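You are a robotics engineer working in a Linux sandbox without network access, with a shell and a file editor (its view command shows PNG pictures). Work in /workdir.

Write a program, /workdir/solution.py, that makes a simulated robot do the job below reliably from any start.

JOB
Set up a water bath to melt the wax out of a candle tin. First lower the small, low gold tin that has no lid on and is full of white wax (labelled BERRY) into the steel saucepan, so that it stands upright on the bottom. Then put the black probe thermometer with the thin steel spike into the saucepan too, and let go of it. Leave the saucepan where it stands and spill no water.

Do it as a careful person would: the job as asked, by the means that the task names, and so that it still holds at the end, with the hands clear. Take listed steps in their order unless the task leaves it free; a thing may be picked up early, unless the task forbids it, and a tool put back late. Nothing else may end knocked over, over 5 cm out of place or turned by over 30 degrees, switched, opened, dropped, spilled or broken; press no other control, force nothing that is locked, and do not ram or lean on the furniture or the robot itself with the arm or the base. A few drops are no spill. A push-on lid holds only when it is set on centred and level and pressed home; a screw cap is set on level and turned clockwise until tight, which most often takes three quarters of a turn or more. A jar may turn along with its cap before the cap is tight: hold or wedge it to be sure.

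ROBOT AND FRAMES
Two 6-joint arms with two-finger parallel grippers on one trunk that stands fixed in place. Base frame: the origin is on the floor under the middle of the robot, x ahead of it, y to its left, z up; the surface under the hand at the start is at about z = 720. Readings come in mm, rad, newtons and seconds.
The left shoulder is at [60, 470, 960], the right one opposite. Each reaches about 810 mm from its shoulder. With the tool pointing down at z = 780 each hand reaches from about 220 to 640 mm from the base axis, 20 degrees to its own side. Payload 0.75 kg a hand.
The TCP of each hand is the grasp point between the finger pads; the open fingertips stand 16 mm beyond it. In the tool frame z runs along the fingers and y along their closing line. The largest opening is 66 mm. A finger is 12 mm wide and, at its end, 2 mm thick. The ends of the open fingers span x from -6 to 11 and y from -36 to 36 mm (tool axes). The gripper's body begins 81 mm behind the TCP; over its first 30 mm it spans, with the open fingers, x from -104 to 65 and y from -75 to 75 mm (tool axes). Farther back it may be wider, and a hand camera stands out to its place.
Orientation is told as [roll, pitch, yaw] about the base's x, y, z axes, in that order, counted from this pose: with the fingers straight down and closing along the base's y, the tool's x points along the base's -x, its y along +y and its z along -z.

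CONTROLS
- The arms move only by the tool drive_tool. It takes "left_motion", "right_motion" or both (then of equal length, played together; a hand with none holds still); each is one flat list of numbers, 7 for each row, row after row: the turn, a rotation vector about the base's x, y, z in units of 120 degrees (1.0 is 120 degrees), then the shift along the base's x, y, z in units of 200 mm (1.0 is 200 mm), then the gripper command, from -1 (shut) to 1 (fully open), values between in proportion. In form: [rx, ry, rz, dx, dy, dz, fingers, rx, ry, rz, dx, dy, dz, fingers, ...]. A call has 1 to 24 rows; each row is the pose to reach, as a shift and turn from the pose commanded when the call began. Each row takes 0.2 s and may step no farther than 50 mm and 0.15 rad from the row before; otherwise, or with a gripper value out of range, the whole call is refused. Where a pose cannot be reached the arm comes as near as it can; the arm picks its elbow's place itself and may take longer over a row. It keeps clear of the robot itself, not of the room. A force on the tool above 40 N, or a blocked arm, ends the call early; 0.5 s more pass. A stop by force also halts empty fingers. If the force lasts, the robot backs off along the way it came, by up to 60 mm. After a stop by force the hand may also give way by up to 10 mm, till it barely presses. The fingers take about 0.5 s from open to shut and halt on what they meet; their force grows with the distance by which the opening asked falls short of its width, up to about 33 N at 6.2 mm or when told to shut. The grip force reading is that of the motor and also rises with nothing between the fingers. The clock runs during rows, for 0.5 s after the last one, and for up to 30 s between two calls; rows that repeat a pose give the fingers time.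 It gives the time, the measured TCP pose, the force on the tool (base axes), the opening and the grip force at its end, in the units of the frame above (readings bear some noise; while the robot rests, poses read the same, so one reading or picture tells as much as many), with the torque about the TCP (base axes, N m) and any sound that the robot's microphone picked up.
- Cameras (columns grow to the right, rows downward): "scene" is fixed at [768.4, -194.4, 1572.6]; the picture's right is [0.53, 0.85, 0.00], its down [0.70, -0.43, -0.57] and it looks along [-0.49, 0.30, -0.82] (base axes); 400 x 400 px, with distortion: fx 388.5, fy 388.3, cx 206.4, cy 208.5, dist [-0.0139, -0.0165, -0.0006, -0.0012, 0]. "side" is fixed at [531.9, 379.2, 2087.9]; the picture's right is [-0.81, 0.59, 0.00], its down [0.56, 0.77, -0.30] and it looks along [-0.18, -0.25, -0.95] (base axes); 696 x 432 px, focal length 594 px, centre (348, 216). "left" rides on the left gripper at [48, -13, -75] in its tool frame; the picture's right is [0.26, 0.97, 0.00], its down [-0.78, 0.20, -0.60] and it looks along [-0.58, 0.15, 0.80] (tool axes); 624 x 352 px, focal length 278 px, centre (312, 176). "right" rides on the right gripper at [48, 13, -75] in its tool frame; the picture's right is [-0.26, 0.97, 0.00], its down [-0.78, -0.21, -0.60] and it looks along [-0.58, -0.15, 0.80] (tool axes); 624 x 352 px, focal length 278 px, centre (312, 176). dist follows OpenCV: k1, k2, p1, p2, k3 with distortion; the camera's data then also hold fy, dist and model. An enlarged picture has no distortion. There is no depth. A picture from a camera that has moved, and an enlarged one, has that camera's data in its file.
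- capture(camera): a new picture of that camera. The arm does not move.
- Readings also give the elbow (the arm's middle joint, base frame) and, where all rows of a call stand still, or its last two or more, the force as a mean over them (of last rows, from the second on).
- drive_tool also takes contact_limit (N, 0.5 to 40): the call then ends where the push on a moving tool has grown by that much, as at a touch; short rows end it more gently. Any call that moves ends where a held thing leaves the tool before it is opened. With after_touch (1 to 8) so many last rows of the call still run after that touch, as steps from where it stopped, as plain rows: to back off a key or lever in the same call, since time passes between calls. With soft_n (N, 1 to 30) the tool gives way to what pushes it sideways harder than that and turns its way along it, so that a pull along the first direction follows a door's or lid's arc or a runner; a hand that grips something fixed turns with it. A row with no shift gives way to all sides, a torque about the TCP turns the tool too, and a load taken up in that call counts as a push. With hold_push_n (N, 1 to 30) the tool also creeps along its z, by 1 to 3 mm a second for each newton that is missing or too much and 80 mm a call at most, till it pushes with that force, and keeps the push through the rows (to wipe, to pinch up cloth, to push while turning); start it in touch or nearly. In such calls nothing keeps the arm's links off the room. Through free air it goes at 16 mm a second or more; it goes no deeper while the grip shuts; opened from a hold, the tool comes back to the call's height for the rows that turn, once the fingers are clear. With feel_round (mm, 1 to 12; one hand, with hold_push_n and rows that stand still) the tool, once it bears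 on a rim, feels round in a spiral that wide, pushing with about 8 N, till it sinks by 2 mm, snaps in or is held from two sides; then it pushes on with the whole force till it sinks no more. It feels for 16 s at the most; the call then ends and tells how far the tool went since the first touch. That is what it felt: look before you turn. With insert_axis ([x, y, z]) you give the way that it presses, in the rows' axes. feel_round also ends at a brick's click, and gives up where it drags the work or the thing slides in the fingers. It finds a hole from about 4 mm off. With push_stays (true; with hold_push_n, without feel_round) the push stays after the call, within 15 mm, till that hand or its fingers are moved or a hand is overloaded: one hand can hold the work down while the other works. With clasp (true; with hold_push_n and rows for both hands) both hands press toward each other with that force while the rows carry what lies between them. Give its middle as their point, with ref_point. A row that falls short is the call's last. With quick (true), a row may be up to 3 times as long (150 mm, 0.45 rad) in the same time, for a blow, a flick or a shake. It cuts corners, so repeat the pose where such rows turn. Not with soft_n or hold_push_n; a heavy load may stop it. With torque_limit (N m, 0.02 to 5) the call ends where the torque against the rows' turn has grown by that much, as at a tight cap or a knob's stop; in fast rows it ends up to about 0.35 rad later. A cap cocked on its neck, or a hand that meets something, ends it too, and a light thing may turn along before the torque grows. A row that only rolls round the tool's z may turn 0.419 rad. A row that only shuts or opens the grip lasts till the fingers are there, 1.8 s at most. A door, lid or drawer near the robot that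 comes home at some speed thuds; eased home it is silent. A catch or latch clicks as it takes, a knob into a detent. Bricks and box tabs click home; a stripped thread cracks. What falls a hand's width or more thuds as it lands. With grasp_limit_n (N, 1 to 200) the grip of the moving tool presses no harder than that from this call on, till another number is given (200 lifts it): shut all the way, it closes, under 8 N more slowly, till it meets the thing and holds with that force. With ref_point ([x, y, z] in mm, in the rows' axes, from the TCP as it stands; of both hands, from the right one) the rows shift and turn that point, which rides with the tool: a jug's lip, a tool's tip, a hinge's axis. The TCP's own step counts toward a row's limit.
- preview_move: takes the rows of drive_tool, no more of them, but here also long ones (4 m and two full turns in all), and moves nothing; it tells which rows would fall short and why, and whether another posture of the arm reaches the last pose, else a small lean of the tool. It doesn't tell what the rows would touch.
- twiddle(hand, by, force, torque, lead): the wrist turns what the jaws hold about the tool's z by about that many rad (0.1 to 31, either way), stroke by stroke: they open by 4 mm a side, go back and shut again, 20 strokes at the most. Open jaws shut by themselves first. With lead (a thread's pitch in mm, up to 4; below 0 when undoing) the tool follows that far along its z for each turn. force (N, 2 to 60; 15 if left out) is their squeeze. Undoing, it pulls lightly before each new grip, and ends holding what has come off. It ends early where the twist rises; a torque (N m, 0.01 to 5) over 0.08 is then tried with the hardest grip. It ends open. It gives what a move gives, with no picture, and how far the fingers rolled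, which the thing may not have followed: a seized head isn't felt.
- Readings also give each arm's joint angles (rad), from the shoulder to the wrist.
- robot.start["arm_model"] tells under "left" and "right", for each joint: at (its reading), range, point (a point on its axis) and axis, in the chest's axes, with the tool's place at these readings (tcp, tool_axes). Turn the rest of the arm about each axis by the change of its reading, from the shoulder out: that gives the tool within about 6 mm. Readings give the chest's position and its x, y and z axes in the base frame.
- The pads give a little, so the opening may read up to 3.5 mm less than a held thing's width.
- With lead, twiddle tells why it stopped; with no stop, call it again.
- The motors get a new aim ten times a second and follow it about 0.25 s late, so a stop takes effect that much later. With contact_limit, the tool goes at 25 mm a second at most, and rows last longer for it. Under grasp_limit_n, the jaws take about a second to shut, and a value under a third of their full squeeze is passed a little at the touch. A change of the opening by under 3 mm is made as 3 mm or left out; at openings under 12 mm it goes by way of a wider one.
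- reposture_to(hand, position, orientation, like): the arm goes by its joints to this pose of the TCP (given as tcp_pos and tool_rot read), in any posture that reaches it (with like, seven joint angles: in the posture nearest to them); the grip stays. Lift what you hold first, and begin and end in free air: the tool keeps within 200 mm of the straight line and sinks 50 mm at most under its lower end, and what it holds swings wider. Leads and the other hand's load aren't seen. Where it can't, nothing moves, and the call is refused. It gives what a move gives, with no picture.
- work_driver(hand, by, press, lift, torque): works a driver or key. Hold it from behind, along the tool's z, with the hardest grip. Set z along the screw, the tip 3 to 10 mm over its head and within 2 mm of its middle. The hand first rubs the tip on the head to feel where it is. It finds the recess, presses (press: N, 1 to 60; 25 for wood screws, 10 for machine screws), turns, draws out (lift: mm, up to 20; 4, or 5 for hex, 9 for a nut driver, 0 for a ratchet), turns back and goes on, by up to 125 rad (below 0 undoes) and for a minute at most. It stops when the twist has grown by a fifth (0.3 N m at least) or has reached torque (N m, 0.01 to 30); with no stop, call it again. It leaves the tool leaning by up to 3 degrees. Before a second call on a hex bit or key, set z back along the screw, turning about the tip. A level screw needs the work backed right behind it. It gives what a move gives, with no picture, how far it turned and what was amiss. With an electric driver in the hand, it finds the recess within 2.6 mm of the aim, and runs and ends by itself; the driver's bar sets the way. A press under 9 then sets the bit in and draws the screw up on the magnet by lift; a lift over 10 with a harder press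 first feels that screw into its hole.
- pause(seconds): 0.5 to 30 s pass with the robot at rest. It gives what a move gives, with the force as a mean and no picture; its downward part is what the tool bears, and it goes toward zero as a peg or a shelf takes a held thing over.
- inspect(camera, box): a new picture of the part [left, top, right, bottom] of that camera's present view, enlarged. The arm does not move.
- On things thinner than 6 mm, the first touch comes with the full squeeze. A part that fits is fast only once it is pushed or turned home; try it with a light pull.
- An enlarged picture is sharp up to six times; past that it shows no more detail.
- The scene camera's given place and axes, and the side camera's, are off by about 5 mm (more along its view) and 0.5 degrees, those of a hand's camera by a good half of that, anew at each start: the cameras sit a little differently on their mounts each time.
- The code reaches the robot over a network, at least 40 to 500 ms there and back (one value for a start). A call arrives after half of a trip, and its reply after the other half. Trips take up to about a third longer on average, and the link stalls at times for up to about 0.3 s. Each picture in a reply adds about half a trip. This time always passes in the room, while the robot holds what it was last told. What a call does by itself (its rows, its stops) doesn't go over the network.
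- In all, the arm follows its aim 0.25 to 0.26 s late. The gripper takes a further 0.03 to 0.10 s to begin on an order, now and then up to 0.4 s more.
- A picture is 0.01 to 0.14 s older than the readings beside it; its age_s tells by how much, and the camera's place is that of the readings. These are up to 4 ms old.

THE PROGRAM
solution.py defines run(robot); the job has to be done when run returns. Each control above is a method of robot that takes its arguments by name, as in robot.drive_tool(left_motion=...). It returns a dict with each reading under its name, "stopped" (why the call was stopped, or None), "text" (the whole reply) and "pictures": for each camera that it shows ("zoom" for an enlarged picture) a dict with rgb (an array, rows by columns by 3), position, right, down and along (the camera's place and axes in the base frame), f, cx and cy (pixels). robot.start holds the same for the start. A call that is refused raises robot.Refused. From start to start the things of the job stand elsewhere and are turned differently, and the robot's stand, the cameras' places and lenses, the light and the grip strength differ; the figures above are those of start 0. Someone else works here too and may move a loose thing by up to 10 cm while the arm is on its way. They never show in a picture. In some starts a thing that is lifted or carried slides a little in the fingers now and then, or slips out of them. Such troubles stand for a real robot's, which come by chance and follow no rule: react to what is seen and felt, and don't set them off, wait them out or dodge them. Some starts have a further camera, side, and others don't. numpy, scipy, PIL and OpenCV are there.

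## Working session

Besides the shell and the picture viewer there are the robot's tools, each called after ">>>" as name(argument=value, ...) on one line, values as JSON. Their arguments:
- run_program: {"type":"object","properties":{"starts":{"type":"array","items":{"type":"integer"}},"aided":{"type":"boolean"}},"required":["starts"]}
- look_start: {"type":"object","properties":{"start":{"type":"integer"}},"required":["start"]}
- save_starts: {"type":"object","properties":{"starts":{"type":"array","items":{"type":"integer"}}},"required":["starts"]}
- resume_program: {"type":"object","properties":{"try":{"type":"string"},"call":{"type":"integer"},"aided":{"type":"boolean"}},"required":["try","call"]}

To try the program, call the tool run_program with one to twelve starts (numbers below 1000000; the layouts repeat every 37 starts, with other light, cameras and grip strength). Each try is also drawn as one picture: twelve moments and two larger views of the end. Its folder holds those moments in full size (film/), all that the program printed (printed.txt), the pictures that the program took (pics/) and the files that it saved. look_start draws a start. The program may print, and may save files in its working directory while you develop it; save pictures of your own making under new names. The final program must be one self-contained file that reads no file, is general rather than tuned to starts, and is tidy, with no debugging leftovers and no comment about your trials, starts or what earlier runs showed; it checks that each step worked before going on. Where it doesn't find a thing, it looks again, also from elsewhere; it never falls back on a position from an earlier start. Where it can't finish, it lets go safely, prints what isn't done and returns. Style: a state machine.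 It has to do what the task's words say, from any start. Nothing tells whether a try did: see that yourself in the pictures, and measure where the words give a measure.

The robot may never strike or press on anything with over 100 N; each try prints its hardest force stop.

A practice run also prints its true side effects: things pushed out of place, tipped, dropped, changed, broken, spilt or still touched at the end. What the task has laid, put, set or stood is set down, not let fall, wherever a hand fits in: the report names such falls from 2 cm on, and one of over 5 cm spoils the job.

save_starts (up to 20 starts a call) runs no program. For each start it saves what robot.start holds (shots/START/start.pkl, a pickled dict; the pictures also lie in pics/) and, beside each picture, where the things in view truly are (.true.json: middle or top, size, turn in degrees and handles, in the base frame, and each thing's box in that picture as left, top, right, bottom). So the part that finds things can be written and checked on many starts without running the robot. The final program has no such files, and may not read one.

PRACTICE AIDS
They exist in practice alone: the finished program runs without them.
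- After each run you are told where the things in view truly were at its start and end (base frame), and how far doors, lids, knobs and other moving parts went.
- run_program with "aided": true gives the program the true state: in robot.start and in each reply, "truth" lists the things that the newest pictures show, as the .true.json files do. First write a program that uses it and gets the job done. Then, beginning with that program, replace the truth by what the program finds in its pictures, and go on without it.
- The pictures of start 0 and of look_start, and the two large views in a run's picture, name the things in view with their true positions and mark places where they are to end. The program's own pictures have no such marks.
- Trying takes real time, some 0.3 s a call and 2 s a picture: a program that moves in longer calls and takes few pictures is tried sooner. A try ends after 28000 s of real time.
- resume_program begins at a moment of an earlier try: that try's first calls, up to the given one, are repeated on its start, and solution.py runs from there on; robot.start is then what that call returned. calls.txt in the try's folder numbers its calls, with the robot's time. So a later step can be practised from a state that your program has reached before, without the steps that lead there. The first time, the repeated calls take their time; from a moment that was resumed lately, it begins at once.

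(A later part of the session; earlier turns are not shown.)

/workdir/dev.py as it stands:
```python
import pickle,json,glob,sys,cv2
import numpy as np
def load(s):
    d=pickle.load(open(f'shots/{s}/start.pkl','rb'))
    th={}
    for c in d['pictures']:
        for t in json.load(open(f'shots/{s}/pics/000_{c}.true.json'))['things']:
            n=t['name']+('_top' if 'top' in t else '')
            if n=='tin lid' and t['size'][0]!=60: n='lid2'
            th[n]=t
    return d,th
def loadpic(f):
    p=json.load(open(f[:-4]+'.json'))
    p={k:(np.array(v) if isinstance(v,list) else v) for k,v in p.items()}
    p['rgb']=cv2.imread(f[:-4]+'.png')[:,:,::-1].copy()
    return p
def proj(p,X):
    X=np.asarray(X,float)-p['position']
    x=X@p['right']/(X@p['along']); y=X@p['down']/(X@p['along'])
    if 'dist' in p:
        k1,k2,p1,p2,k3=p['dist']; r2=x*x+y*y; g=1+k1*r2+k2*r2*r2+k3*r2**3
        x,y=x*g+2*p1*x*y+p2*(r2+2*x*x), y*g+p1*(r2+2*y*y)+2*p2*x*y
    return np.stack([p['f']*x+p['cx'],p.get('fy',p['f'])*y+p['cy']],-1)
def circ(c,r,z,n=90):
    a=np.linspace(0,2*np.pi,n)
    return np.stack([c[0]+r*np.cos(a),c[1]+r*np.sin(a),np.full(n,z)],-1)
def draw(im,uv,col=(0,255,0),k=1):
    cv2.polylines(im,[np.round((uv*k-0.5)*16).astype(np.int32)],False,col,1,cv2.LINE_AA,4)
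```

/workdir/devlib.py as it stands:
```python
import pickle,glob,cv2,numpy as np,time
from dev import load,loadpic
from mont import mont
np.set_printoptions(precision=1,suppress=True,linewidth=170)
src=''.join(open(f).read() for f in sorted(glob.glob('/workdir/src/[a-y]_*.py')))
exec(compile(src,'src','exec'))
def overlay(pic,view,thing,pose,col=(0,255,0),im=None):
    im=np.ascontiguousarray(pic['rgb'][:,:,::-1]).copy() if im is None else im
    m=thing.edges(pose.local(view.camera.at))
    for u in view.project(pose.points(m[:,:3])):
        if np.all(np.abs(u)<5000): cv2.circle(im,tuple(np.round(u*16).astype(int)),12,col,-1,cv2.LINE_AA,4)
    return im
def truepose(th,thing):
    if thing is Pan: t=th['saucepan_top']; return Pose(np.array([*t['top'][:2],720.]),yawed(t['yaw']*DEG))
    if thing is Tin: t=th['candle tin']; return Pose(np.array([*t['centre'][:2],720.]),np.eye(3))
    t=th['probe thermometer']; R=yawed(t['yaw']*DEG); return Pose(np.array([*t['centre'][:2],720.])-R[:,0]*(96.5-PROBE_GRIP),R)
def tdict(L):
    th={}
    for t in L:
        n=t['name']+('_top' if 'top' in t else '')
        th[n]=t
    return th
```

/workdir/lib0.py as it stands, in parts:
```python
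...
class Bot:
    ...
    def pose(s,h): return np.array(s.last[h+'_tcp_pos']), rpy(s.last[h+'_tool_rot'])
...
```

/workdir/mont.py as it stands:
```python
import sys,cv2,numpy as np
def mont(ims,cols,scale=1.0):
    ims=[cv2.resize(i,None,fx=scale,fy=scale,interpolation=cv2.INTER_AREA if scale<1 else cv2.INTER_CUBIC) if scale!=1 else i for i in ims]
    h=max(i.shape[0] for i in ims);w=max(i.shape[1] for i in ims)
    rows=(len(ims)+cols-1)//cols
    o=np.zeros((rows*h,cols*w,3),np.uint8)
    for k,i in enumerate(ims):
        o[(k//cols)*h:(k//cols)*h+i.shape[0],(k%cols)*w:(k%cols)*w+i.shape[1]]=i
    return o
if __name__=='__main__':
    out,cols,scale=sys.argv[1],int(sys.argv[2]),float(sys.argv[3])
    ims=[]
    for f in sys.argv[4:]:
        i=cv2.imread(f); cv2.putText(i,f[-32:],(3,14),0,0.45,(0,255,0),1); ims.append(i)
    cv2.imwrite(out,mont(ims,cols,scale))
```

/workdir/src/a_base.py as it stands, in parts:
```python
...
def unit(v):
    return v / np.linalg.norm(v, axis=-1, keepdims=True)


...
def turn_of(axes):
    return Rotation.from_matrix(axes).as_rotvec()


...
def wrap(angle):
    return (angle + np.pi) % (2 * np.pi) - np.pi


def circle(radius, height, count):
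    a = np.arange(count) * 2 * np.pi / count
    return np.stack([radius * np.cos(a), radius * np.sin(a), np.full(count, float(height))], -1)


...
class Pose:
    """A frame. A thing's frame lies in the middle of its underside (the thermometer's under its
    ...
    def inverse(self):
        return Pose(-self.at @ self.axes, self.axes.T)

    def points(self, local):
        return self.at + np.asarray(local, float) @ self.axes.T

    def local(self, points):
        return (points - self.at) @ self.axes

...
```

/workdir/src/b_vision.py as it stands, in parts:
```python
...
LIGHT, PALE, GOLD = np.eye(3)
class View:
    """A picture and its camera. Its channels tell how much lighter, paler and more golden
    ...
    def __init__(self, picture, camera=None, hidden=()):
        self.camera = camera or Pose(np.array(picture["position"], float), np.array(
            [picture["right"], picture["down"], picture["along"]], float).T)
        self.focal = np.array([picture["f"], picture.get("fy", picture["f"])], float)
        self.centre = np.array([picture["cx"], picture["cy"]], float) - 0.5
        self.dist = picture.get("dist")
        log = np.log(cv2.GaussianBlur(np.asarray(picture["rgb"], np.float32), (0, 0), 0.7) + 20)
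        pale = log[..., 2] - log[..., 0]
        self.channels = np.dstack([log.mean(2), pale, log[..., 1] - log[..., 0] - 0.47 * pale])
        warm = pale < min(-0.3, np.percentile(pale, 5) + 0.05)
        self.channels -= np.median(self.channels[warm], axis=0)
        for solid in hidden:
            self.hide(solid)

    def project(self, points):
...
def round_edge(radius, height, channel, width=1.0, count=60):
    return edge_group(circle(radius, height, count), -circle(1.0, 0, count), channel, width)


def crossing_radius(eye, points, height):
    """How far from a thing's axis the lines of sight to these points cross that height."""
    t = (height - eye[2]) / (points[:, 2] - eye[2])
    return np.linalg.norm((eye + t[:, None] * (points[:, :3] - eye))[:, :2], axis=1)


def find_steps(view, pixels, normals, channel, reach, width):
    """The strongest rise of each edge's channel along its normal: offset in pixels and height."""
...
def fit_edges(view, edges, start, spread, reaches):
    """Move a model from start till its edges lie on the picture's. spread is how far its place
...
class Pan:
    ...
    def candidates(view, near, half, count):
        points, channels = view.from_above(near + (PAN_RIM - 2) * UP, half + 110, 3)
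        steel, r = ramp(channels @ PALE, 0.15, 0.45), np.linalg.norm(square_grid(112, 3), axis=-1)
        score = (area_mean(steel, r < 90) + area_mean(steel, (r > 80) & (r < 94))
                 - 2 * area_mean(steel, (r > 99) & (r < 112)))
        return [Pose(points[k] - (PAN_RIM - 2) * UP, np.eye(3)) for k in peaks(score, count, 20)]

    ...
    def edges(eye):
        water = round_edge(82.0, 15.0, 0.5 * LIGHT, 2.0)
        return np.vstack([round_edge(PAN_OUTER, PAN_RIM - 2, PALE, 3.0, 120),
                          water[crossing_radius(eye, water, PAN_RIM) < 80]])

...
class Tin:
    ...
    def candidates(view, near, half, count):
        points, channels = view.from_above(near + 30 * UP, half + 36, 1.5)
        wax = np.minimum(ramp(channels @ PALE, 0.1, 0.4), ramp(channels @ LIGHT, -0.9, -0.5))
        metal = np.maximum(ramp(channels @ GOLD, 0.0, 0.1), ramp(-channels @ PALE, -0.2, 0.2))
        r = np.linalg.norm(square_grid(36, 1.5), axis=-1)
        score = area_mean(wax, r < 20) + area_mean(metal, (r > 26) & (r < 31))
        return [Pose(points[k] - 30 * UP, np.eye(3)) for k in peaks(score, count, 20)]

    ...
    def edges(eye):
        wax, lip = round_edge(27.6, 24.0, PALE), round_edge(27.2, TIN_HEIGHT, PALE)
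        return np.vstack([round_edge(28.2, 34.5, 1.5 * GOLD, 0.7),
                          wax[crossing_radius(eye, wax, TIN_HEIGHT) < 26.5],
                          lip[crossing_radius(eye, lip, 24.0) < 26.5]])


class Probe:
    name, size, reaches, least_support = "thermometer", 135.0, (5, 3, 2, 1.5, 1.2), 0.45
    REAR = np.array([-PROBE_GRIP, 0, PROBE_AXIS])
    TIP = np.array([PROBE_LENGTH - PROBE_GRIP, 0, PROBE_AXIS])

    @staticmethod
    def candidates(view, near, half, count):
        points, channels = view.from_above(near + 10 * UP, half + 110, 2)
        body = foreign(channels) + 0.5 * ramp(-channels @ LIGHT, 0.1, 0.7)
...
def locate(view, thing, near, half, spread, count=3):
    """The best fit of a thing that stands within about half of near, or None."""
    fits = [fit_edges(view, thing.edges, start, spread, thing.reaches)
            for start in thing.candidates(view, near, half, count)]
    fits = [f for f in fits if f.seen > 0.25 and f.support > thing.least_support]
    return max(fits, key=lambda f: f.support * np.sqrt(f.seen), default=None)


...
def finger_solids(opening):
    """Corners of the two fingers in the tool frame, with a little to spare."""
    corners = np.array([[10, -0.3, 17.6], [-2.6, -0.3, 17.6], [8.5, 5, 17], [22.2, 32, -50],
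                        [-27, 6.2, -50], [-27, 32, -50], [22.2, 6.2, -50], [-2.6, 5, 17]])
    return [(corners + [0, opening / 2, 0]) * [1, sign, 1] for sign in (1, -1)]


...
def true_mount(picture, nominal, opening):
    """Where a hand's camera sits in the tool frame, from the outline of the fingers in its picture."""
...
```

```bash
cd /workdir && cat > u2.py <<'EOF'
from devlib import *
import sys
def toolpose(rd,h): return Pose(np.array(rd[h+'_tcp_pos']),Rotation.from_euler('xyz',rd[h+'_tool_rot']).as_matrix()@TOOL_DOWN)
def campose(p): return Pose(np.array(p['position']),np.array([p['right'],p['down'],p['along']]).T)
TH={'pan':Pan,'tin':Tin,'thermo':Probe}
want=sys.argv[1]; thing=TH[want]; ims=[]
for s in [0,2,4,5,7,12,14,24]:
    D=pickle.load(open(f'runs/005_start{s}/data.pkl','rb')); st=D['start']; _,th0=load(s)
    mount={}
    for h in('left','right'):
        nom=toolpose(st,h).inverse()@campose(st['pictures'][h])
        mount[h]=true_mount(st['pictures'][h],nom,st[h+'_opening'])
        if len(sys.argv)>2: print(h,mount[h] and (mount[h].at-nom.at,turn_of(mount[h].axes@nom.axes.T)/DEG))
    print('--',s)
    for t,p,rd,tr in D['pics']:
        if not t.endswith(':'+want): continue
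        th=dict(th0); th.update(tdict(tr or [])); T=truepose(th,thing); t0=time.time()
        if 'zoom' in t:
            v=View(p); f=locate(v,thing,T.at,30,[15,15,.01,1e-4,1e-4,.1 if thing is Probe else 1e-4])
        else:
            h=t.split(':')[0]; tool=toolpose(rd,h)
            v=View(p,tool@mount[h],[tool.points(x) for x in finger_solids(rd[h+'_opening'])])
            f=locate(v,thing,T.at,100,[15,15,10,.06,.06,.1 if thing is Probe else 1e-4])
        if f is None: print('  ',t,'NONE'); ims.append(p['rgb'][:352,:624,::-1]); continue
        n=f.pose.axes[:,2]
        print('   %-14s'%t[:14],f.pose.at-T.at,np.array([-n[1],n[0]])/DEG,'%.1f'%(wrap(f.pose.yaw-T.yaw)/DEG) if thing is Probe else '','%.2f %.2f'%(f.support,f.seen))
        if f.support<.65: ims.append(overlay(p,v,thing,f.pose)[:352])
if ims: cv2.imwrite('v/a.png',mont(ims[:12],3,.8))
EOF
python3 u2.py tin m
```

```text
left (array([0.7, 1. , 2.2]), array([-0.1,  0. ,  0.1]))
right (array([ 0. ,  1.9, -1.8]), array([-0. , -0. ,  0.1]))
-- 0
   scene:zoom:tin [3.1 7.4 0. ] [ 0. -0.]  0.66 1.00
   side:zoom:tin  [-2.6 -1.1  0. ] [-0. -0.]  0.65 1.00
   right:tin NONE
   right:tin NONE
   right:tin      [-3.7 -7.2  1.3] [0.1 2. ]  0.53 1.00
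   right:tin      [-3.5 -7.3  3.3] [ 0.  -0.8]  0.61 1.00
   right:tin      [-2.1 -6.2  4.1] [ 2.4 -5.7]  0.61 1.00
   right:tin      [-3.2 -7.5  3.3] [0.3 2.2]  0.91 0.75
   right:tin      [-2.8 -7.6  4.6] [-6.6 -0.9]  0.72 1.00
left (array([ 2.3, -0.6, -1.5]), array([-0.2,  0.1,  0.2]))
right (array([ 0.9, -1.8, -2.3]), array([-0., -0.,  0.]))
-- 2
   scene:zoom:tin NONE
   side:zoom:tin  [-3.3 -1.3  0. ] [ 0. -0.]  0.60 1.00
   right:tin NONE
   right:tin      [-2.1  4.6  8. ] [ 4.6 -4.7]  0.87 1.00
   right:tin      [-5.3  2.1  7.8] [1.2 4. ]  0.75 1.00
   right:tin      [-6.3  8.6  7.7] [ 5.6 -2.1]  0.90 0.39
   right:tin      [-5.5  6.3  5.4] [ 1.6 -2.4]  0.96 0.47
   right:tin NONE
   right:tin      [-5.6  8.   2.6] [1.8 1.7]  0.68 0.85
left (array([ 2.7, -0.2,  0.8]), array([ 0. , -0. ,  0.1]))
right (array([ 0.9,  1.6, -3.5]), array([ 0.2,  0.1, -0.1]))
-- 4
   scene:zoom:tin NONE
   side:zoom:tin  [ 0.6 -5.7  0. ] [-0. -0.]  0.60 1.00
   right:tin      [ 1.8 12.5 13.4] [ 2.9 -1.7]  0.82 1.00
   right:tin      [ 2.6 12.6  9.9] [ 5.3 -6.4]  0.88 1.00
   right:tin      [-0.9 10.2  7. ] [ 1.3 -0.2]  0.74 1.00
   right:tin      [-2.1  9.9  3.9] [ 1.4 -0.1]  0.84 0.93
   right:tin      [ 0.4 10.1  7. ] [1.9 0.2]  0.76 1.00
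   right:tin      [2.6 7.8 6.6] [ 0.4 -2.7]  0.76 1.00
   right:tin      [-0.9 13.1  5.8] [2.  0.3]  0.79 1.00
left (array([ 4.2, -0.4, -2.1]), array([0. , 0.1, 0. ]))
right (array([-0.4,  0.4,  0.7]), array([ 0.1,  0. , -0.2]))
-- 5
   scene:zoom:tin NONE
   side:zoom:tin NONE
   right:tin      [5.  3.6 8.7] [ 1.3 -4.2]  0.94 1.00
   right:tin      [4.8 5.  5.9] [ 3.7 -7. ]  0.96 1.00
   right:tin      [-2.2  4.8  4.3] [-0.6  0.5]  0.82 1.00
   right:tin      [-2.1  4.4  3. ] [-1.6 -0.6]  0.72 0.75
   right:tin      [-1.4  4.2  7. ] [-1.9  0.3]  0.75 0.84
   right:tin      [5.7 7.9 3.5] [ 7.9 -6.4]  1.00 0.36
   right:tin      [-1.5  7.5  5.7] [-0.6 -0.5]  0.77 1.00
left (array([-3.4,  3.5, -0.9]), array([-0.2,  0. ,  0.1]))
right (array([-0.2,  2. , -0.4]), array([-0.1,  0. , -0.1]))
-- 7
   scene:zoom:tin NONE
   side:zoom:tin  [1.8 2.1 0. ] [-0.  0.]  0.59 1.00
   right:tin      [-9.5 11.7 10.4] [ 3.9 -1.6]  0.92 0.90
   right:tin      [-6.  10.2  7.8] [ 6.3 -5.3]  0.93 1.00
   right:tin      [-9.9  6.5  6.6] [2.1 4.9]  0.79 1.00
   right:tin      [-7.8  5.4  3.9] [1.9 3.8]  0.85 0.95
   right:tin      [-8.8  7.5  5.6] [2.3 2. ]  0.74 1.00
   right:tin      [-5.2  6.8  6. ] [2.2 0.4]  0.79 1.00
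   right:tin      [-10.7   8.5   6.2] [0.2 4.7]  0.73 0.88
left (array([ 0.9, -1.2,  4. ]), array([ 0. ,  0.2, -0.1]))
right (array([ 1.6, -0.4, -4. ]), array([-0. , -0.1,  0.2]))
-- 12
   scene:zoom:tin NONE
   side:zoom:tin  [-3.9 -2.4  0. ] [0. 0.]  0.63 1.00
   right:tin      [13.6  0.9  7.8] [ 2.9 -7.2]  0.99 1.00
   right:tin      [11.6  3.3  5.8] [  4.6 -10.1]  1.00 1.00
   right:tin      [4.5 2.  3.2] [-2.9 -2.9]  0.86 1.00
   right:tin      [1.2 3.3 1. ] [-3.  -2.5]  0.85 1.00
   right:tin      [5.7 1.1 2.5] [-2.1 -3.3]  0.80 1.00
   right:tin      [10.1 -1.1  2.8] [-3.3 -5.5]  0.74 1.00
   right:tin      [4.4 4.9 3.2] [-1.7 -2.5]  0.77 1.00
left (array([0.6, 2. , 2.9]), array([-0. ,  0.1,  0.1]))
right (array([ 4.3, -2.4, -0.5]), array([ 0.2,  0.1, -0.2]))
-- 14
   scene:zoom:tin NONE
   side:zoom:tin NONE
   right:tin      [10.3 -3.   8.4] [-0.8 -4.8]  0.87 1.00
   right:tin      [ 7.7 -1.5  5.7] [-1.7 -4.3]  0.82 1.00
   right:tin      [ 2.6 -1.1  2.9] [-2.2 -0.5]  0.76 1.00
   right:tin      [ 0.1 -0.2  0.4] [-2.2 -0.1]  0.82 1.00
   right:tin      [ 3.8 -2.1  3.9] [-2.4 -0.7]  0.79 1.00
   right:tin      [ 8.7 -3.8  2.3] [-2.8 -4.2]  0.81 1.00
   right:tin      [2.5 2.5 2.3] [-1.2 -0.2]  0.81 1.00
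left (array([-4.8,  0.5,  1.4]), array([ 0.1, -0.1,  0.3]))
right (array([-1.1, -3.8, -0.1]), array([-0.1,  0. ,  0.2]))
-- 24
   scene:zoom:tin NONE
   side:zoom:tin  [-2.9  0.5  0. ] [0. 0.]  0.57 1.00
   right:tin      [-15.    8.5  11.9] [5.  1.4]  0.92 0.88
   right:tin      [-11.    7.5   9.7] [ 6.3 -0.1]  0.89 0.87
   right:tin      [-10.2   2.    7.3] [2.  5.6]  0.84 1.00
   right:tin      [-7.7  0.9  5.2] [2.3 5.7]  0.86 1.00
   right:tin      [-10.1   4.6   7.9] [5.4 0.8]  0.80 1.00
   right:tin      [-7.9  4.3  8.8] [3.3 3.8]  0.77 1.00
   right:tin      [-11.    4.9   6.7] [3.2 6.1]  0.81 0.97
```

```bash
cd /workdir && cat > u3.py <<'EOF'
from devlib import *
def toolpose(rd,h): return Pose(np.array(rd[h+'_tcp_pos']),Rotation.from_euler('xyz',rd[h+'_tool_rot']).as_matrix()@TOOL_DOWN)
ims=[]
for s,tag,i in [(0,'right:tin',0),(0,'right:tin',3),(5,'right:tin',1),(12,'right:tin',2),(2,'scene:zoom:tin',0),(14,'scene:zoom:tin',0),(24,'scene:zoom:tin',0),(7,'right:tin',3)]:
    D=pickle.load(open(f'runs/005_start{s}/data.pkl','rb')); _,th=load(s)
    t,p,rd,tr=[x for x in D['pics'] if x[0]==tag][i]; th.update(tdict(tr or [])); T=truepose(th,Tin)
    v=View(p); c=Tin.candidates(v,T.at,40,1)[0]
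    uv=v.project(c.points(circle(31,30,30))); m=(uv.min(0)+uv.max(0))/2; r=np.ptp(uv,axis=0).max()*.62
    def crop(im): return cv2.resize(cv2.getRectSubPix(im,(int(2*r),int(2*r)),tuple(m)),(200,200),interpolation=cv2.INTER_CUBIC)
    ch=v.channels
    g=lambda x,k:cv2.cvtColor(np.clip(128+k*x,0,255).astype(np.uint8),cv2.COLOR_GRAY2BGR)
    ims.append(np.vstack([crop(p['rgb'][:,:,::-1].copy()),crop(g(ch[...,0],130)),crop(g(ch[...,1],130)),crop(g(ch[...,2],400))]))
cv2.imwrite('v/a.png',np.hstack(ims))
EOF
python3 u3.py
```

```text
(no output)
```

View /workdir/v/a.png

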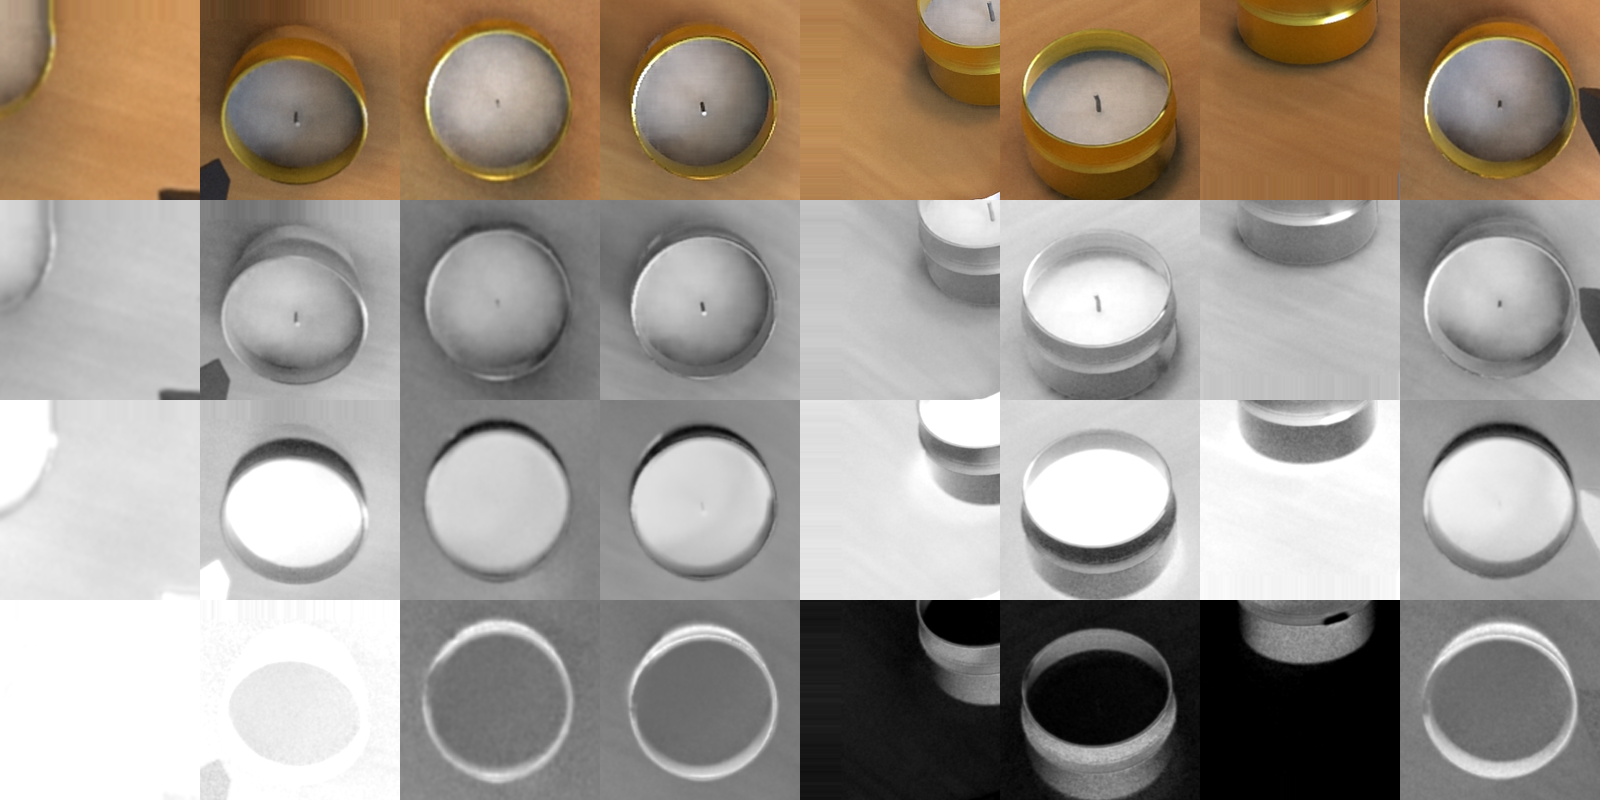

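```bash
cd /workdir && sed -i 's/warm = pale < min(-0.3/warm = pale < max(-0.3/' src/b_vision.py && cat > u4.py <<'EOF'
from devlib import *
def toolpose(rd,h): return Pose(np.array(rd[h+'_tcp_pos']),Rotation.from_euler('xyz',rd[h+'_tool_rot']).as_matrix()@TOOL_DOWN)
def campose(p): return Pose(np.array(p['position']),np.array([p['right'],p['down'],p['along']]).T)
thing=Tin
for s in [0,2,4,5,7,12,14,24]:
    D=pickle.load(open(f'runs/005_start{s}/data.pkl','rb')); st=D['start']; _,th0=load(s); h='right'
    mount=true_mount(st['pictures'][h],toolpose(st,h).inverse()@campose(st['pictures'][h]),66)
    out=[];Z=[]
    for t,p,rd,tr in D['pics']:
        th=dict(th0); th.update(tdict(tr or [])); T=truepose(th,thing)
        if t.endswith('zoom:tin'):
            f=locate(View(p),thing,T.at,30,[15,15,.01,1e-4,1e-4,1e-4]); Z.append(f and round(f.support,2))
        if t!='right:tin': continue
        tool=toolpose(rd,h)
        v=View(p,tool@mount,[tool.points(x) for x in finger_solids(rd[h+'_opening'])])
        f=locate(v,thing,T.at,100,[15,15,10,.06,.06,1e-4])
        if f is None: out.append('NONE'); continue
        n=f.pose.axes[:,2]
        out.append('%s%s%.2f'%(np.round(f.pose.points([0,0,33])-T.at-[0,0,33]).astype(int),np.round(n[:2]/DEG,1),f.support))
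    print(s,Z);print('  ',' '.join(out))
EOF
python3 u4.py
```

```text
0 [np.float64(0.66), np.float64(0.7)]
   [-9 -9 11][ 0.7 -0.7]0.82 [-6 -8  6][2.9 0.8]0.81 [-3 -7  2][5.1 1. ]0.79 [-1 -6  1][4.7 1.1]0.82 [-3 -7  4][5.  0.4]0.77 [-2 -8  3][ 2.1 -0.2]0.92 [-3 -4  5][2.  1.2]0.74
2 [np.float64(0.58), np.float64(0.62)]
   [-5  3 11][-1.4 -2.5]0.86 [-5  2  8][-2.7 -5.4]0.86 [-3  1  7][ 4.2 -1.4]0.77 NONE [-7  5  6][-1.6 -3.9]0.94 NONE [-5  7  2][ 1.5 -2. ]0.66
4 [None, np.float64(0.66)]
   [ 1 11 13][-1.8 -3. ]0.83 [-1 10  9][-6.4 -5.2]0.89 [-1 10  6][-0.5 -1.6]0.74 [-2  9  4][ 0.  -1.7]0.81 [1 9 7][ 0.4 -2.3]0.75 [1 8 6][-2.8 -0.5]0.75 [-1 12  6][-0.  -2.9]0.79
5 [np.float64(0.52), None]
   [3 3 8][-4.2 -1.3]0.94 [1 3 5][-6.9 -3.7]0.96 [-2  5  4][0.5 0.5]0.82 [-2  5  2][-0.1  1.8]0.69 [-1  5  7][0.4 1.5]0.75 [2 3 3][-6.3 -8. ]1.00 [-2  8  5][-0.1  0.5]0.79
7 [np.float64(0.53), np.float64(0.63)]
   [-10  10  10][-1.6 -3.9]0.92 [-9  7  7][-5.5 -6.4]0.93 [-7  5  6][ 4.9 -2.2]0.80 [-6  4  3][ 3.9 -2.2]0.88 [-8  6  5][ 1.9 -2.5]0.74 [-5  6  6][ 0.3 -2.2]0.79 [-8  8  6][ 4.4 -1.1]0.73
12 [None, np.float64(0.67)]
   [10 -1  7][-7.2 -2.8]0.99 [6 1 5][-10.1  -4.5]1.00 [3 4 3][-2.9  2.6]0.85 [0 5 1][-2.4  2.8]0.85 [4 3 2][-3.2  2.5]0.79 [7 1 2][-5.5  3.2]0.73 [3 6 3][-2.3  0.6]0.80
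14 [None, None]
   [ 8 -2  8][-4.7  0.8]0.86 [5 0 5][-4.4  1.7]0.81 [2 0 3][-0.5  2.1]0.76 [0 1 0][-0.1  2. ]0.81 [ 3 -1  4][-0.8  2.4]0.79 [ 6 -2  2][-4.3  2.7]0.79 [2 3 2][-0.5  0.7]0.81
24 [np.float64(0.53), np.float64(0.57)]
   [-14   6  12][ 1.4 -5. ]0.92 [-11   4   9][-0.2 -6.3]0.88 [-7  1  7][ 5.6 -2.1]0.84 [-4  0  5][ 5.4 -2.4]0.89 [-10   2   8][ 0.7 -5.5]0.79 [-6  2  9][ 3.6 -3.6]0.81 [-8  3  7][ 6.1 -3.6]0.85
```

```bash
cd /workdir && python3 - <<'EOF'
s=open('src/b_vision.py').read()
a=s.index("        wax, lip = round_edge(27.6"); b=s.index("class Probe:")
s=s[:a]+'''        rim, lip, wax = (round_edge(28.2, 34.5, 1.5 * GOLD, 0.7), round_edge(27.2, TIN_HEIGHT, PALE),
                         round_edge(27.6, 24.0, PALE))
        return np.vstack([rim[crossing_radius(eye, rim, 22.0) > 29.3],
                          lip[crossing_radius(eye, lip, 24.0) < 26.8],
                          wax[crossing_radius(eye, wax, TIN_HEIGHT) < 26.8]])


'''+s[b:]
open('src/b_vision.py','w').write(s)
EOF
sed -i 's/round(f.support,2)/float(round(f.support,2))/' u4.py; python3 u4.py; python3 u2.py thermo
```

```text
0 [0.87, 0.8]
   [-9 -9 11][ 0.5 -0.6]0.81 [-5 -8  5][ 4.1 -0.3]0.84 [-3 -7  2][4.9 1. ]0.96 [-1 -6  1][4.6 1.3]0.89 [-3 -7  4][4.7 0.3]0.95 [-2 -7  3][2.2 0.5]0.93 [-2 -5  4][5.1 0.1]0.88
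2 [0.63, 0.72]
   [-4  3  9][-2.  -0.9]0.88 [-3  2  6][ 0.7 -3.6]0.82 [-3  1  7][ 4.1 -1.5]0.88 NONE [-7  5  5][-0.8 -3.1]0.98 NONE [-5  7  2][ 1.6 -1.9]0.82
4 [0.56, 0.78]
   [ 1 11 12][-0.7 -1.8]0.95 [ 0 11  8][-3.6 -3. ]0.94 [-1 10  6][-0.6 -1.6]0.88 [-2  9  4][-0.3 -1.5]0.85 [1 9 6][ 0.1 -2.2]0.91 [1 8 6][-2.9  0. ]0.93 [-1 12  6][ 0.2 -2.8]0.88
5 [0.63, 0.55]
   [3 4 7][-2.7  0.4]1.00 [2 4 4][-2.8 -1.1]0.92 [-2  5  4][0.2 0.6]0.91 [-2  5  2][0.  1.7]0.81 [-1  5  6][0.3 1.4]0.96 [2 3 3][-6.5 -7.9]1.00 [-2  8  5][-0.3  0.5]0.95
7 [0.67, 0.76]
   [-10  10   9][-1.7 -2.2]0.99 [-8  8  6][-2.3 -3.3]0.91 [-7  5  6][ 4.5 -2.2]0.84 [-6  4  3][ 3.4 -2.3]0.87 [-7  6  5][ 2.  -2.3]0.87 [-5  6  5][ 0.3 -2. ]0.96 [-8  8  5][ 4.5 -3. ]0.83
12 [None, 0.87]
   [11  1  5][-5.5  0.2]1.00 [7 2 4][-6.8 -0.8]0.98 [3 4 2][-3.5  2.5]0.94 [0 5 1][-2.8  2.7]0.90 [4 3 1][-3.3  2.6]0.94 [7 1 2][-5.8  3.1]0.92 [3 6 3][-2.3  0.8]0.90
14 [None, None]
   [ 8 -2  7][-3.1  2.2]0.96 [6 0 5][-4.1  1.6]0.96 [2 0 2][-0.8  2.1]0.90 [0 1 0][-0.4  2.2]0.88 [3 0 3][-1.1  2.6]0.93 [ 6 -2  2][-4.3  2.7]0.98 [3 3 2][-0.6  0.3]0.95
24 [0.65, 0.74]
   [-14   6  11][ 1.7 -4. ]0.98 [-11   4   9][-0.3 -5.5]0.88 [-7  1  7][ 4.9 -2.1]0.85 [-4  0  5][ 5.  -2.4]0.91 [-8  3  7][ 4.  -3.2]0.87 [-6  3  8][ 3.7 -1.9]0.89 [-8  3  7][ 6.1 -3.4]0.89
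-- 0
   scene:zoom:the [ 5.8  7.  -0. ] [-0. -0.] -0.4 0.86 1.00
   side:zoom:ther [-3.1 -0.6 -0. ] [0. 0.] -0.8 0.92 1.00
   right:thermo   [-24.7  24.8 -11.7] [0.2 1.5] -1.1 0.46 1.00
   right:thermo   [-6.3  1.3 -9. ] [0.8 0.8] -1.5 0.66 0.85
   right:thermo   [-3.8  1.8 -5.8] [ 0.6 -0.4] -1.9 0.63 0.99
   right:thermo   [-1.5  3.3 -3.7] [ 0.4 -2.8] -1.9 0.63 1.00
-- 2
   scene:zoom:thermo NONE
   side:zoom:ther [-2.5 -1.3 -0. ] [-0.  0.] -0.3 0.89 1.00
   right:thermo NONE
   right:thermo   [ 6.2  5.3 -0.5] [2.1 1. ] 177.3 0.57 0.99
   right:thermo   [7.3 4.4 0.9] [2. 1.] 177.1 0.54 1.00
   right:thermo   [7.4 3.4 0. ] [1.5 1.2] 177.0 0.53 1.00
-- 4
   scene:zoom:the [ 1.4 -7.1 -0. ] [ 0. -0.] -0.4 0.58 1.00
   side:zoom:ther [ 2.  -6.4 -0. ] [0. 0.] 0.1 0.90 1.00
   right:thermo   [  6.7  20.9 -12.8] [ 2.3 -0.2] -5.1 0.65 0.99
   right:thermo   [ 4.8 10.9 -6.8] [ 4.7 -1.9] -4.6 0.93 1.00
   right:thermo   [ 3.   9.7 -5.3] [ 3.2 -2.8] -4.5 0.92 1.00
   right:thermo   [-2.9 22.2 -1. ] [-1.6 -0. ] -5.8 0.58 0.70
-- 5
   scene:zoom:the [ 5.6 -1.5  0. ] [-0.  0.] 0.6 0.78 1.00
   side:zoom:ther [-11.  -12.7  -0. ] [-0.  0.] 0.1 0.94 1.00
   right:thermo   [18.1  1.7 -6.6] [-0.4 -2.5] 1.2 0.70 0.87
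   right:thermo   [15.1  1.4 -5.3] [-0.3 -2.4] 1.3 0.65 0.99
   right:thermo   [10.8  2.1 -1.9] [-0.8 -3.9] 1.5 0.61 1.00
   right:thermo   [ 0.9  4.  -2.8] [-0.3 -2.1] 1.5 0.97 0.99
-- 7
   scene:zoom:the [ 6.7 -0.2 -0. ] [ 0. -0.] 0.1 0.90 1.00
   side:zoom:ther [ 2.3  2.7 -0. ] [ 0. -0.] 0.1 0.91 1.00
   right:thermo   [ 3.9 12.1 -5.7] [-0.9 -0.9] 1.3 0.70 0.76
   right:thermo   [ 6.9  9.3 -3.7] [-0.   0.5] 0.5 0.63 0.97
   right:thermo   [ 7.2  6.7 -3.4] [0.4 2.5] -0.0 0.63 1.00
   right:thermo   [ 5.5  5.3 -1.3] [-0.3 -0.4] 0.1 0.61 1.00
-- 12
   scene:zoom:the [ -9.8 -11.    0. ] [-0.  0.] -0.2 0.79 1.00
   side:zoom:ther [-3.8 -1.9 -0. ] [-0. -0.] -0.1 0.92 1.00
   right:thermo NONE
   right:thermo   [-1.6 11.  -3.7] [-1.6 -6.9] -177.8 0.51 1.00
   right:thermo   [-2.2 12.3 -3.3] [-1.6 -6.6] -177.6 0.48 0.95
   right:thermo NONE
-- 14
   scene:zoom:the [-7.5  6.2  0. ] [0. 0.] -0.6 0.84 1.00
   side:zoom:ther [ 0.9  3.4 -0. ] [-0. -0.] -0.2 0.91 1.00
   right:thermo   [ 15.6   6.3 -14.5] [1.9 1. ] 0.7 0.67 0.87
   right:thermo   [ 8.3  0.2 -9.6] [ 2.4 -3.8] 1.7 0.90 0.99
   right:thermo   [ 5.7  1.6 -7.4] [ 0.8 -3.5] 1.9 0.96 1.00
   right:thermo   [ 3.3  2.8 -6.2] [ 0.1 -3.3] 2.1 0.95 1.00
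-- 24
   scene:zoom:thermo NONE
   side:zoom:ther [-1.9  0.9 -0. ] [ 0. -0.] 0.3 0.92 1.00
   right:thermo   [-18.5  22.3  -5.4] [3.2 2.6] -1.2 0.68 0.99
   right:thermo   [-6.1  7.6 -1.1] [6.8 2.3] -2.5 0.92 1.00
   right:thermo   [-5.8  6.2 -2.8] [5.5 1.5] -2.8 0.83 1.00
   right:thermo   [-3.1  3.1 -0.7] [6.9 1.6] -3.0 0.95 0.99
```

```bash
cd /workdir && cat > u5.py <<'EOF'
from devlib import *
def toolpose(rd,h): return Pose(np.array(rd[h+'_tcp_pos']),Rotation.from_euler('xyz',rd[h+'_tool_rot']).as_matrix()@TOOL_DOWN)
def campose(p): return Pose(np.array(p['position']),np.array([p['right'],p['down'],p['along']]).T)
ims=[]
for s,tag,i,thing in [(0,'right:thermo',3,Probe),(2,'right:thermo',2,Probe),(24,'right:thermo',3,Probe),(2,'scene:zoom:thermo',0,Probe),(24,'scene:zoom:thermo',0,Probe),(14,'scene:zoom:tin',0,Tin),(12,'scene:zoom:tin',0,Tin),(2,'right:tin',3,Tin)]:
    D=pickle.load(open(f'runs/005_start{s}/data.pkl','rb')); _,th=load(s); st=D['start']; h='right'
    t,p,rd,tr=[x for x in D['pics'] if x[0]==tag][i]; th.update(tdict(tr or [])); T=truepose(th,thing)
    if 'zoom' in t: v=View(p); sp=[15,15,.01,1e-4,1e-4,.1]
    else:
        mount=true_mount(st['pictures'][h],toolpose(st,h).inverse()@campose(st['pictures'][h]),66); tool=toolpose(rd,h)
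        v=View(p,tool@mount,[tool.points(x) for x in finger_solids(66)]); sp=[15,15,10,.06,.06,.1]
    c=thing.candidates(v,T.at,40,1)[0]; f=fit_edges(v,thing.edges,c,sp,thing.reaches)
    im=overlay(p,v,thing,c,(255,0,0)); im=overlay(p,v,thing,f.pose,im=im); print(s,t,f.support)
    w=im.shape[1]; ims.append(im[:400,max(0,w//2-200):][:,:400])
cv2.imwrite('v/a.png',mont(ims,4))
EOF
python3 u5.py
```

```text
0 right:thermo 0.6319661488533019
2 right:thermo 0.54
24 right:thermo 0.9531880240649085
2 scene:zoom:thermo 0.43596047142148014
24 scene:zoom:thermo 0.44834732258319854
14 scene:zoom:tin 0.4170867108571601
12 scene:zoom:tin 0.47619047619047616
2 right:tin 0.9166666666666666
```

View /workdir/v/a.png

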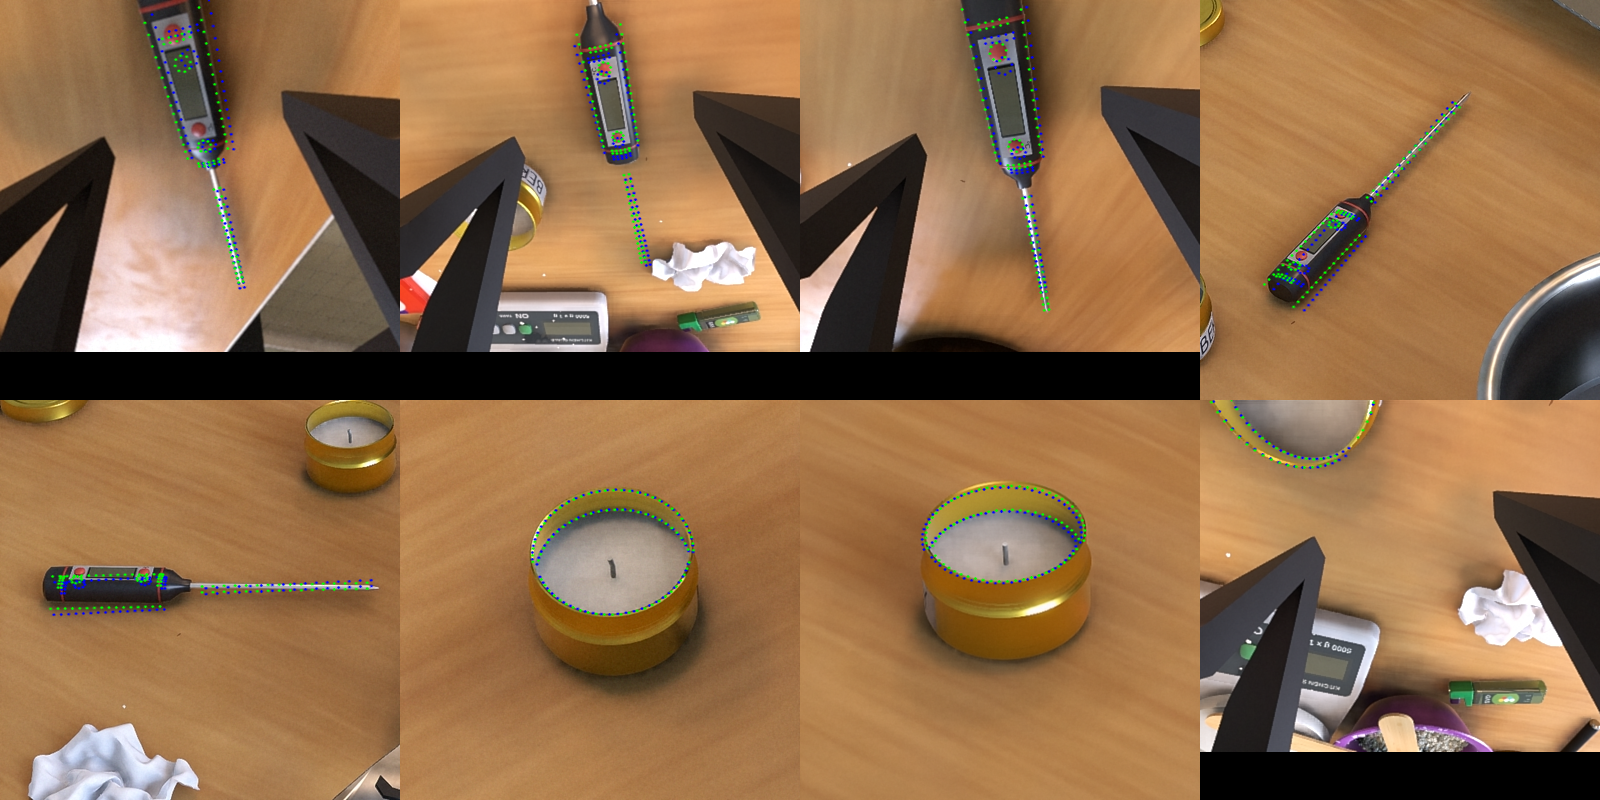

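```bash
cd /workdir && cat > u6.py <<'EOF'
from devlib import *
from scipy.optimize import least_squares
def toolpose(rd,h): return Pose(np.array(rd[h+'_tcp_pos']),Rotation.from_euler('xyz',rd[h+'_tool_rot']).as_matrix()@TOOL_DOWN)
def campose(p): return Pose(np.array(p['position']),np.array([p['right'],p['down'],p['along']]).T)
np.set_printoptions(precision=2)
obs=[]
for s in [0,2,4,5,7,12,14,24]:
    D=pickle.load(open(f'runs/005_start{s}/data.pkl','rb')); _,th=load(s); T=truepose(th,Tin)
    for t,p,rd,tr in D['pics']:
        if not t.endswith('zoom:tin'): continue
        v=View(p); c=Tin.candidates(v,T.at,30,1)[0]; f=fit_edges(v,Tin.edges,c,[15,15,.01,1e-4,1e-4,1e-4],Tin.reaches)
        if f.support<.3: continue
        m=Tin.edges(f.pose.local(v.camera.at)); P=f.pose.points(m[:,:3]); px=v.project(P); n=unit(v.project(f.pose.points(m[:,:3]+.1*m[:,3:6]))-px)
        sc=v.focal[0]/np.linalg.norm(P[0]-v.camera.at)
        o,r,seen=find_steps(v,px,n,m[:,6:9],3*sc,m[:,9]*sc)
        g=np.select([m[:,2]==34.5,m[:,2]==35],[0,1],2)
        print(s,t[:5],[('%.2f/%.2f'%(np.median(o[g==k])/sc,np.median(r[g==k]))) for k in range(3)])
        obs.append((v,f.pose,m,px+o[:,None]*n,n,g,sc,r>.06))
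def res(x):
    out=[]
    for i,(v,pose,m,tg,n,g,sc,ok) in enumerate(obs):
        d=x[:6].reshape(3,2)[g]; P=np.c_[-m[:,3:5]*d[:,:1],d[:,1]]
        out.append((np.sum((v.project(pose.points(P)+[*x[6+2*i:8+2*i],0])-tg)*n,1)/sc)[ok])
    return np.concatenate(out+[[(x[1]-35)*10,(x[3]-35)*10]])
r=least_squares(res,np.r_[28.2,35,27.2,35,27.6,24,np.zeros(2*len(obs))],loss='cauchy',f_scale=.3); print(r.x[:6],np.median(abs(r.fun)))
EOF
python3 u6.py
```

```text
0 scene ['-0.01/0.25', '0.02/0.72', '-0.13/0.37']
0 side: ['-0.13/0.25', '-0.51/0.61', '-0.96/0.46']
2 scene ['-1.13/0.24', '-0.49/0.80', '-0.08/0.61']
2 side: ['-0.50/0.23', '-0.35/0.74', '-0.02/0.38']
4 scene ['-0.87/0.25', '-0.18/0.95', '0.02/0.48']
4 side: ['-0.37/0.28', '-0.97/0.69', '-0.02/0.41']
5 scene ['-1.18/0.24', '-0.15/0.94', '-0.07/0.58']
5 side: ['-0.03/0.26', '-0.90/0.61', '-0.81/0.55']
7 scene ['-0.54/0.23', '-0.20/0.88', '0.04/0.43']
7 side: ['0.04/0.29', '-0.71/0.58', '-1.21/0.43']
12 scene ['-1.48/0.23', '-0.46/0.91', '-0.10/0.58']
12 side: ['-0.14/0.28', '-0.52/0.68', '-0.45/0.31']
14 scene ['-0.93/0.24', '-0.78/0.93', '-0.12/0.49']
14 side: ['-0.05/0.25', '-1.08/0.68', '-1.72/0.36']
24 scene ['-1.18/0.23', '-0.00/0.98', '0.08/0.61']
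24 side: ['-0.08/0.27', '-0.56/0.61', '-1.46/0.39']
[28.54 36.72 27.3  35.   28.96 22.75] 0.18353687942559124
```

```bash
cd /workdir && sed -i 's/d=x\[:6\].reshape(3,2)\[g\];/d=np.array([[x[0],35],[x[2],35],[x[4],x[5]]])[g];/' u6.py && python3 u6.py | tail -1
```

```text
[28.65 35.   27.66 35.   28.87 21.6 ] 0.22090759890328443
```

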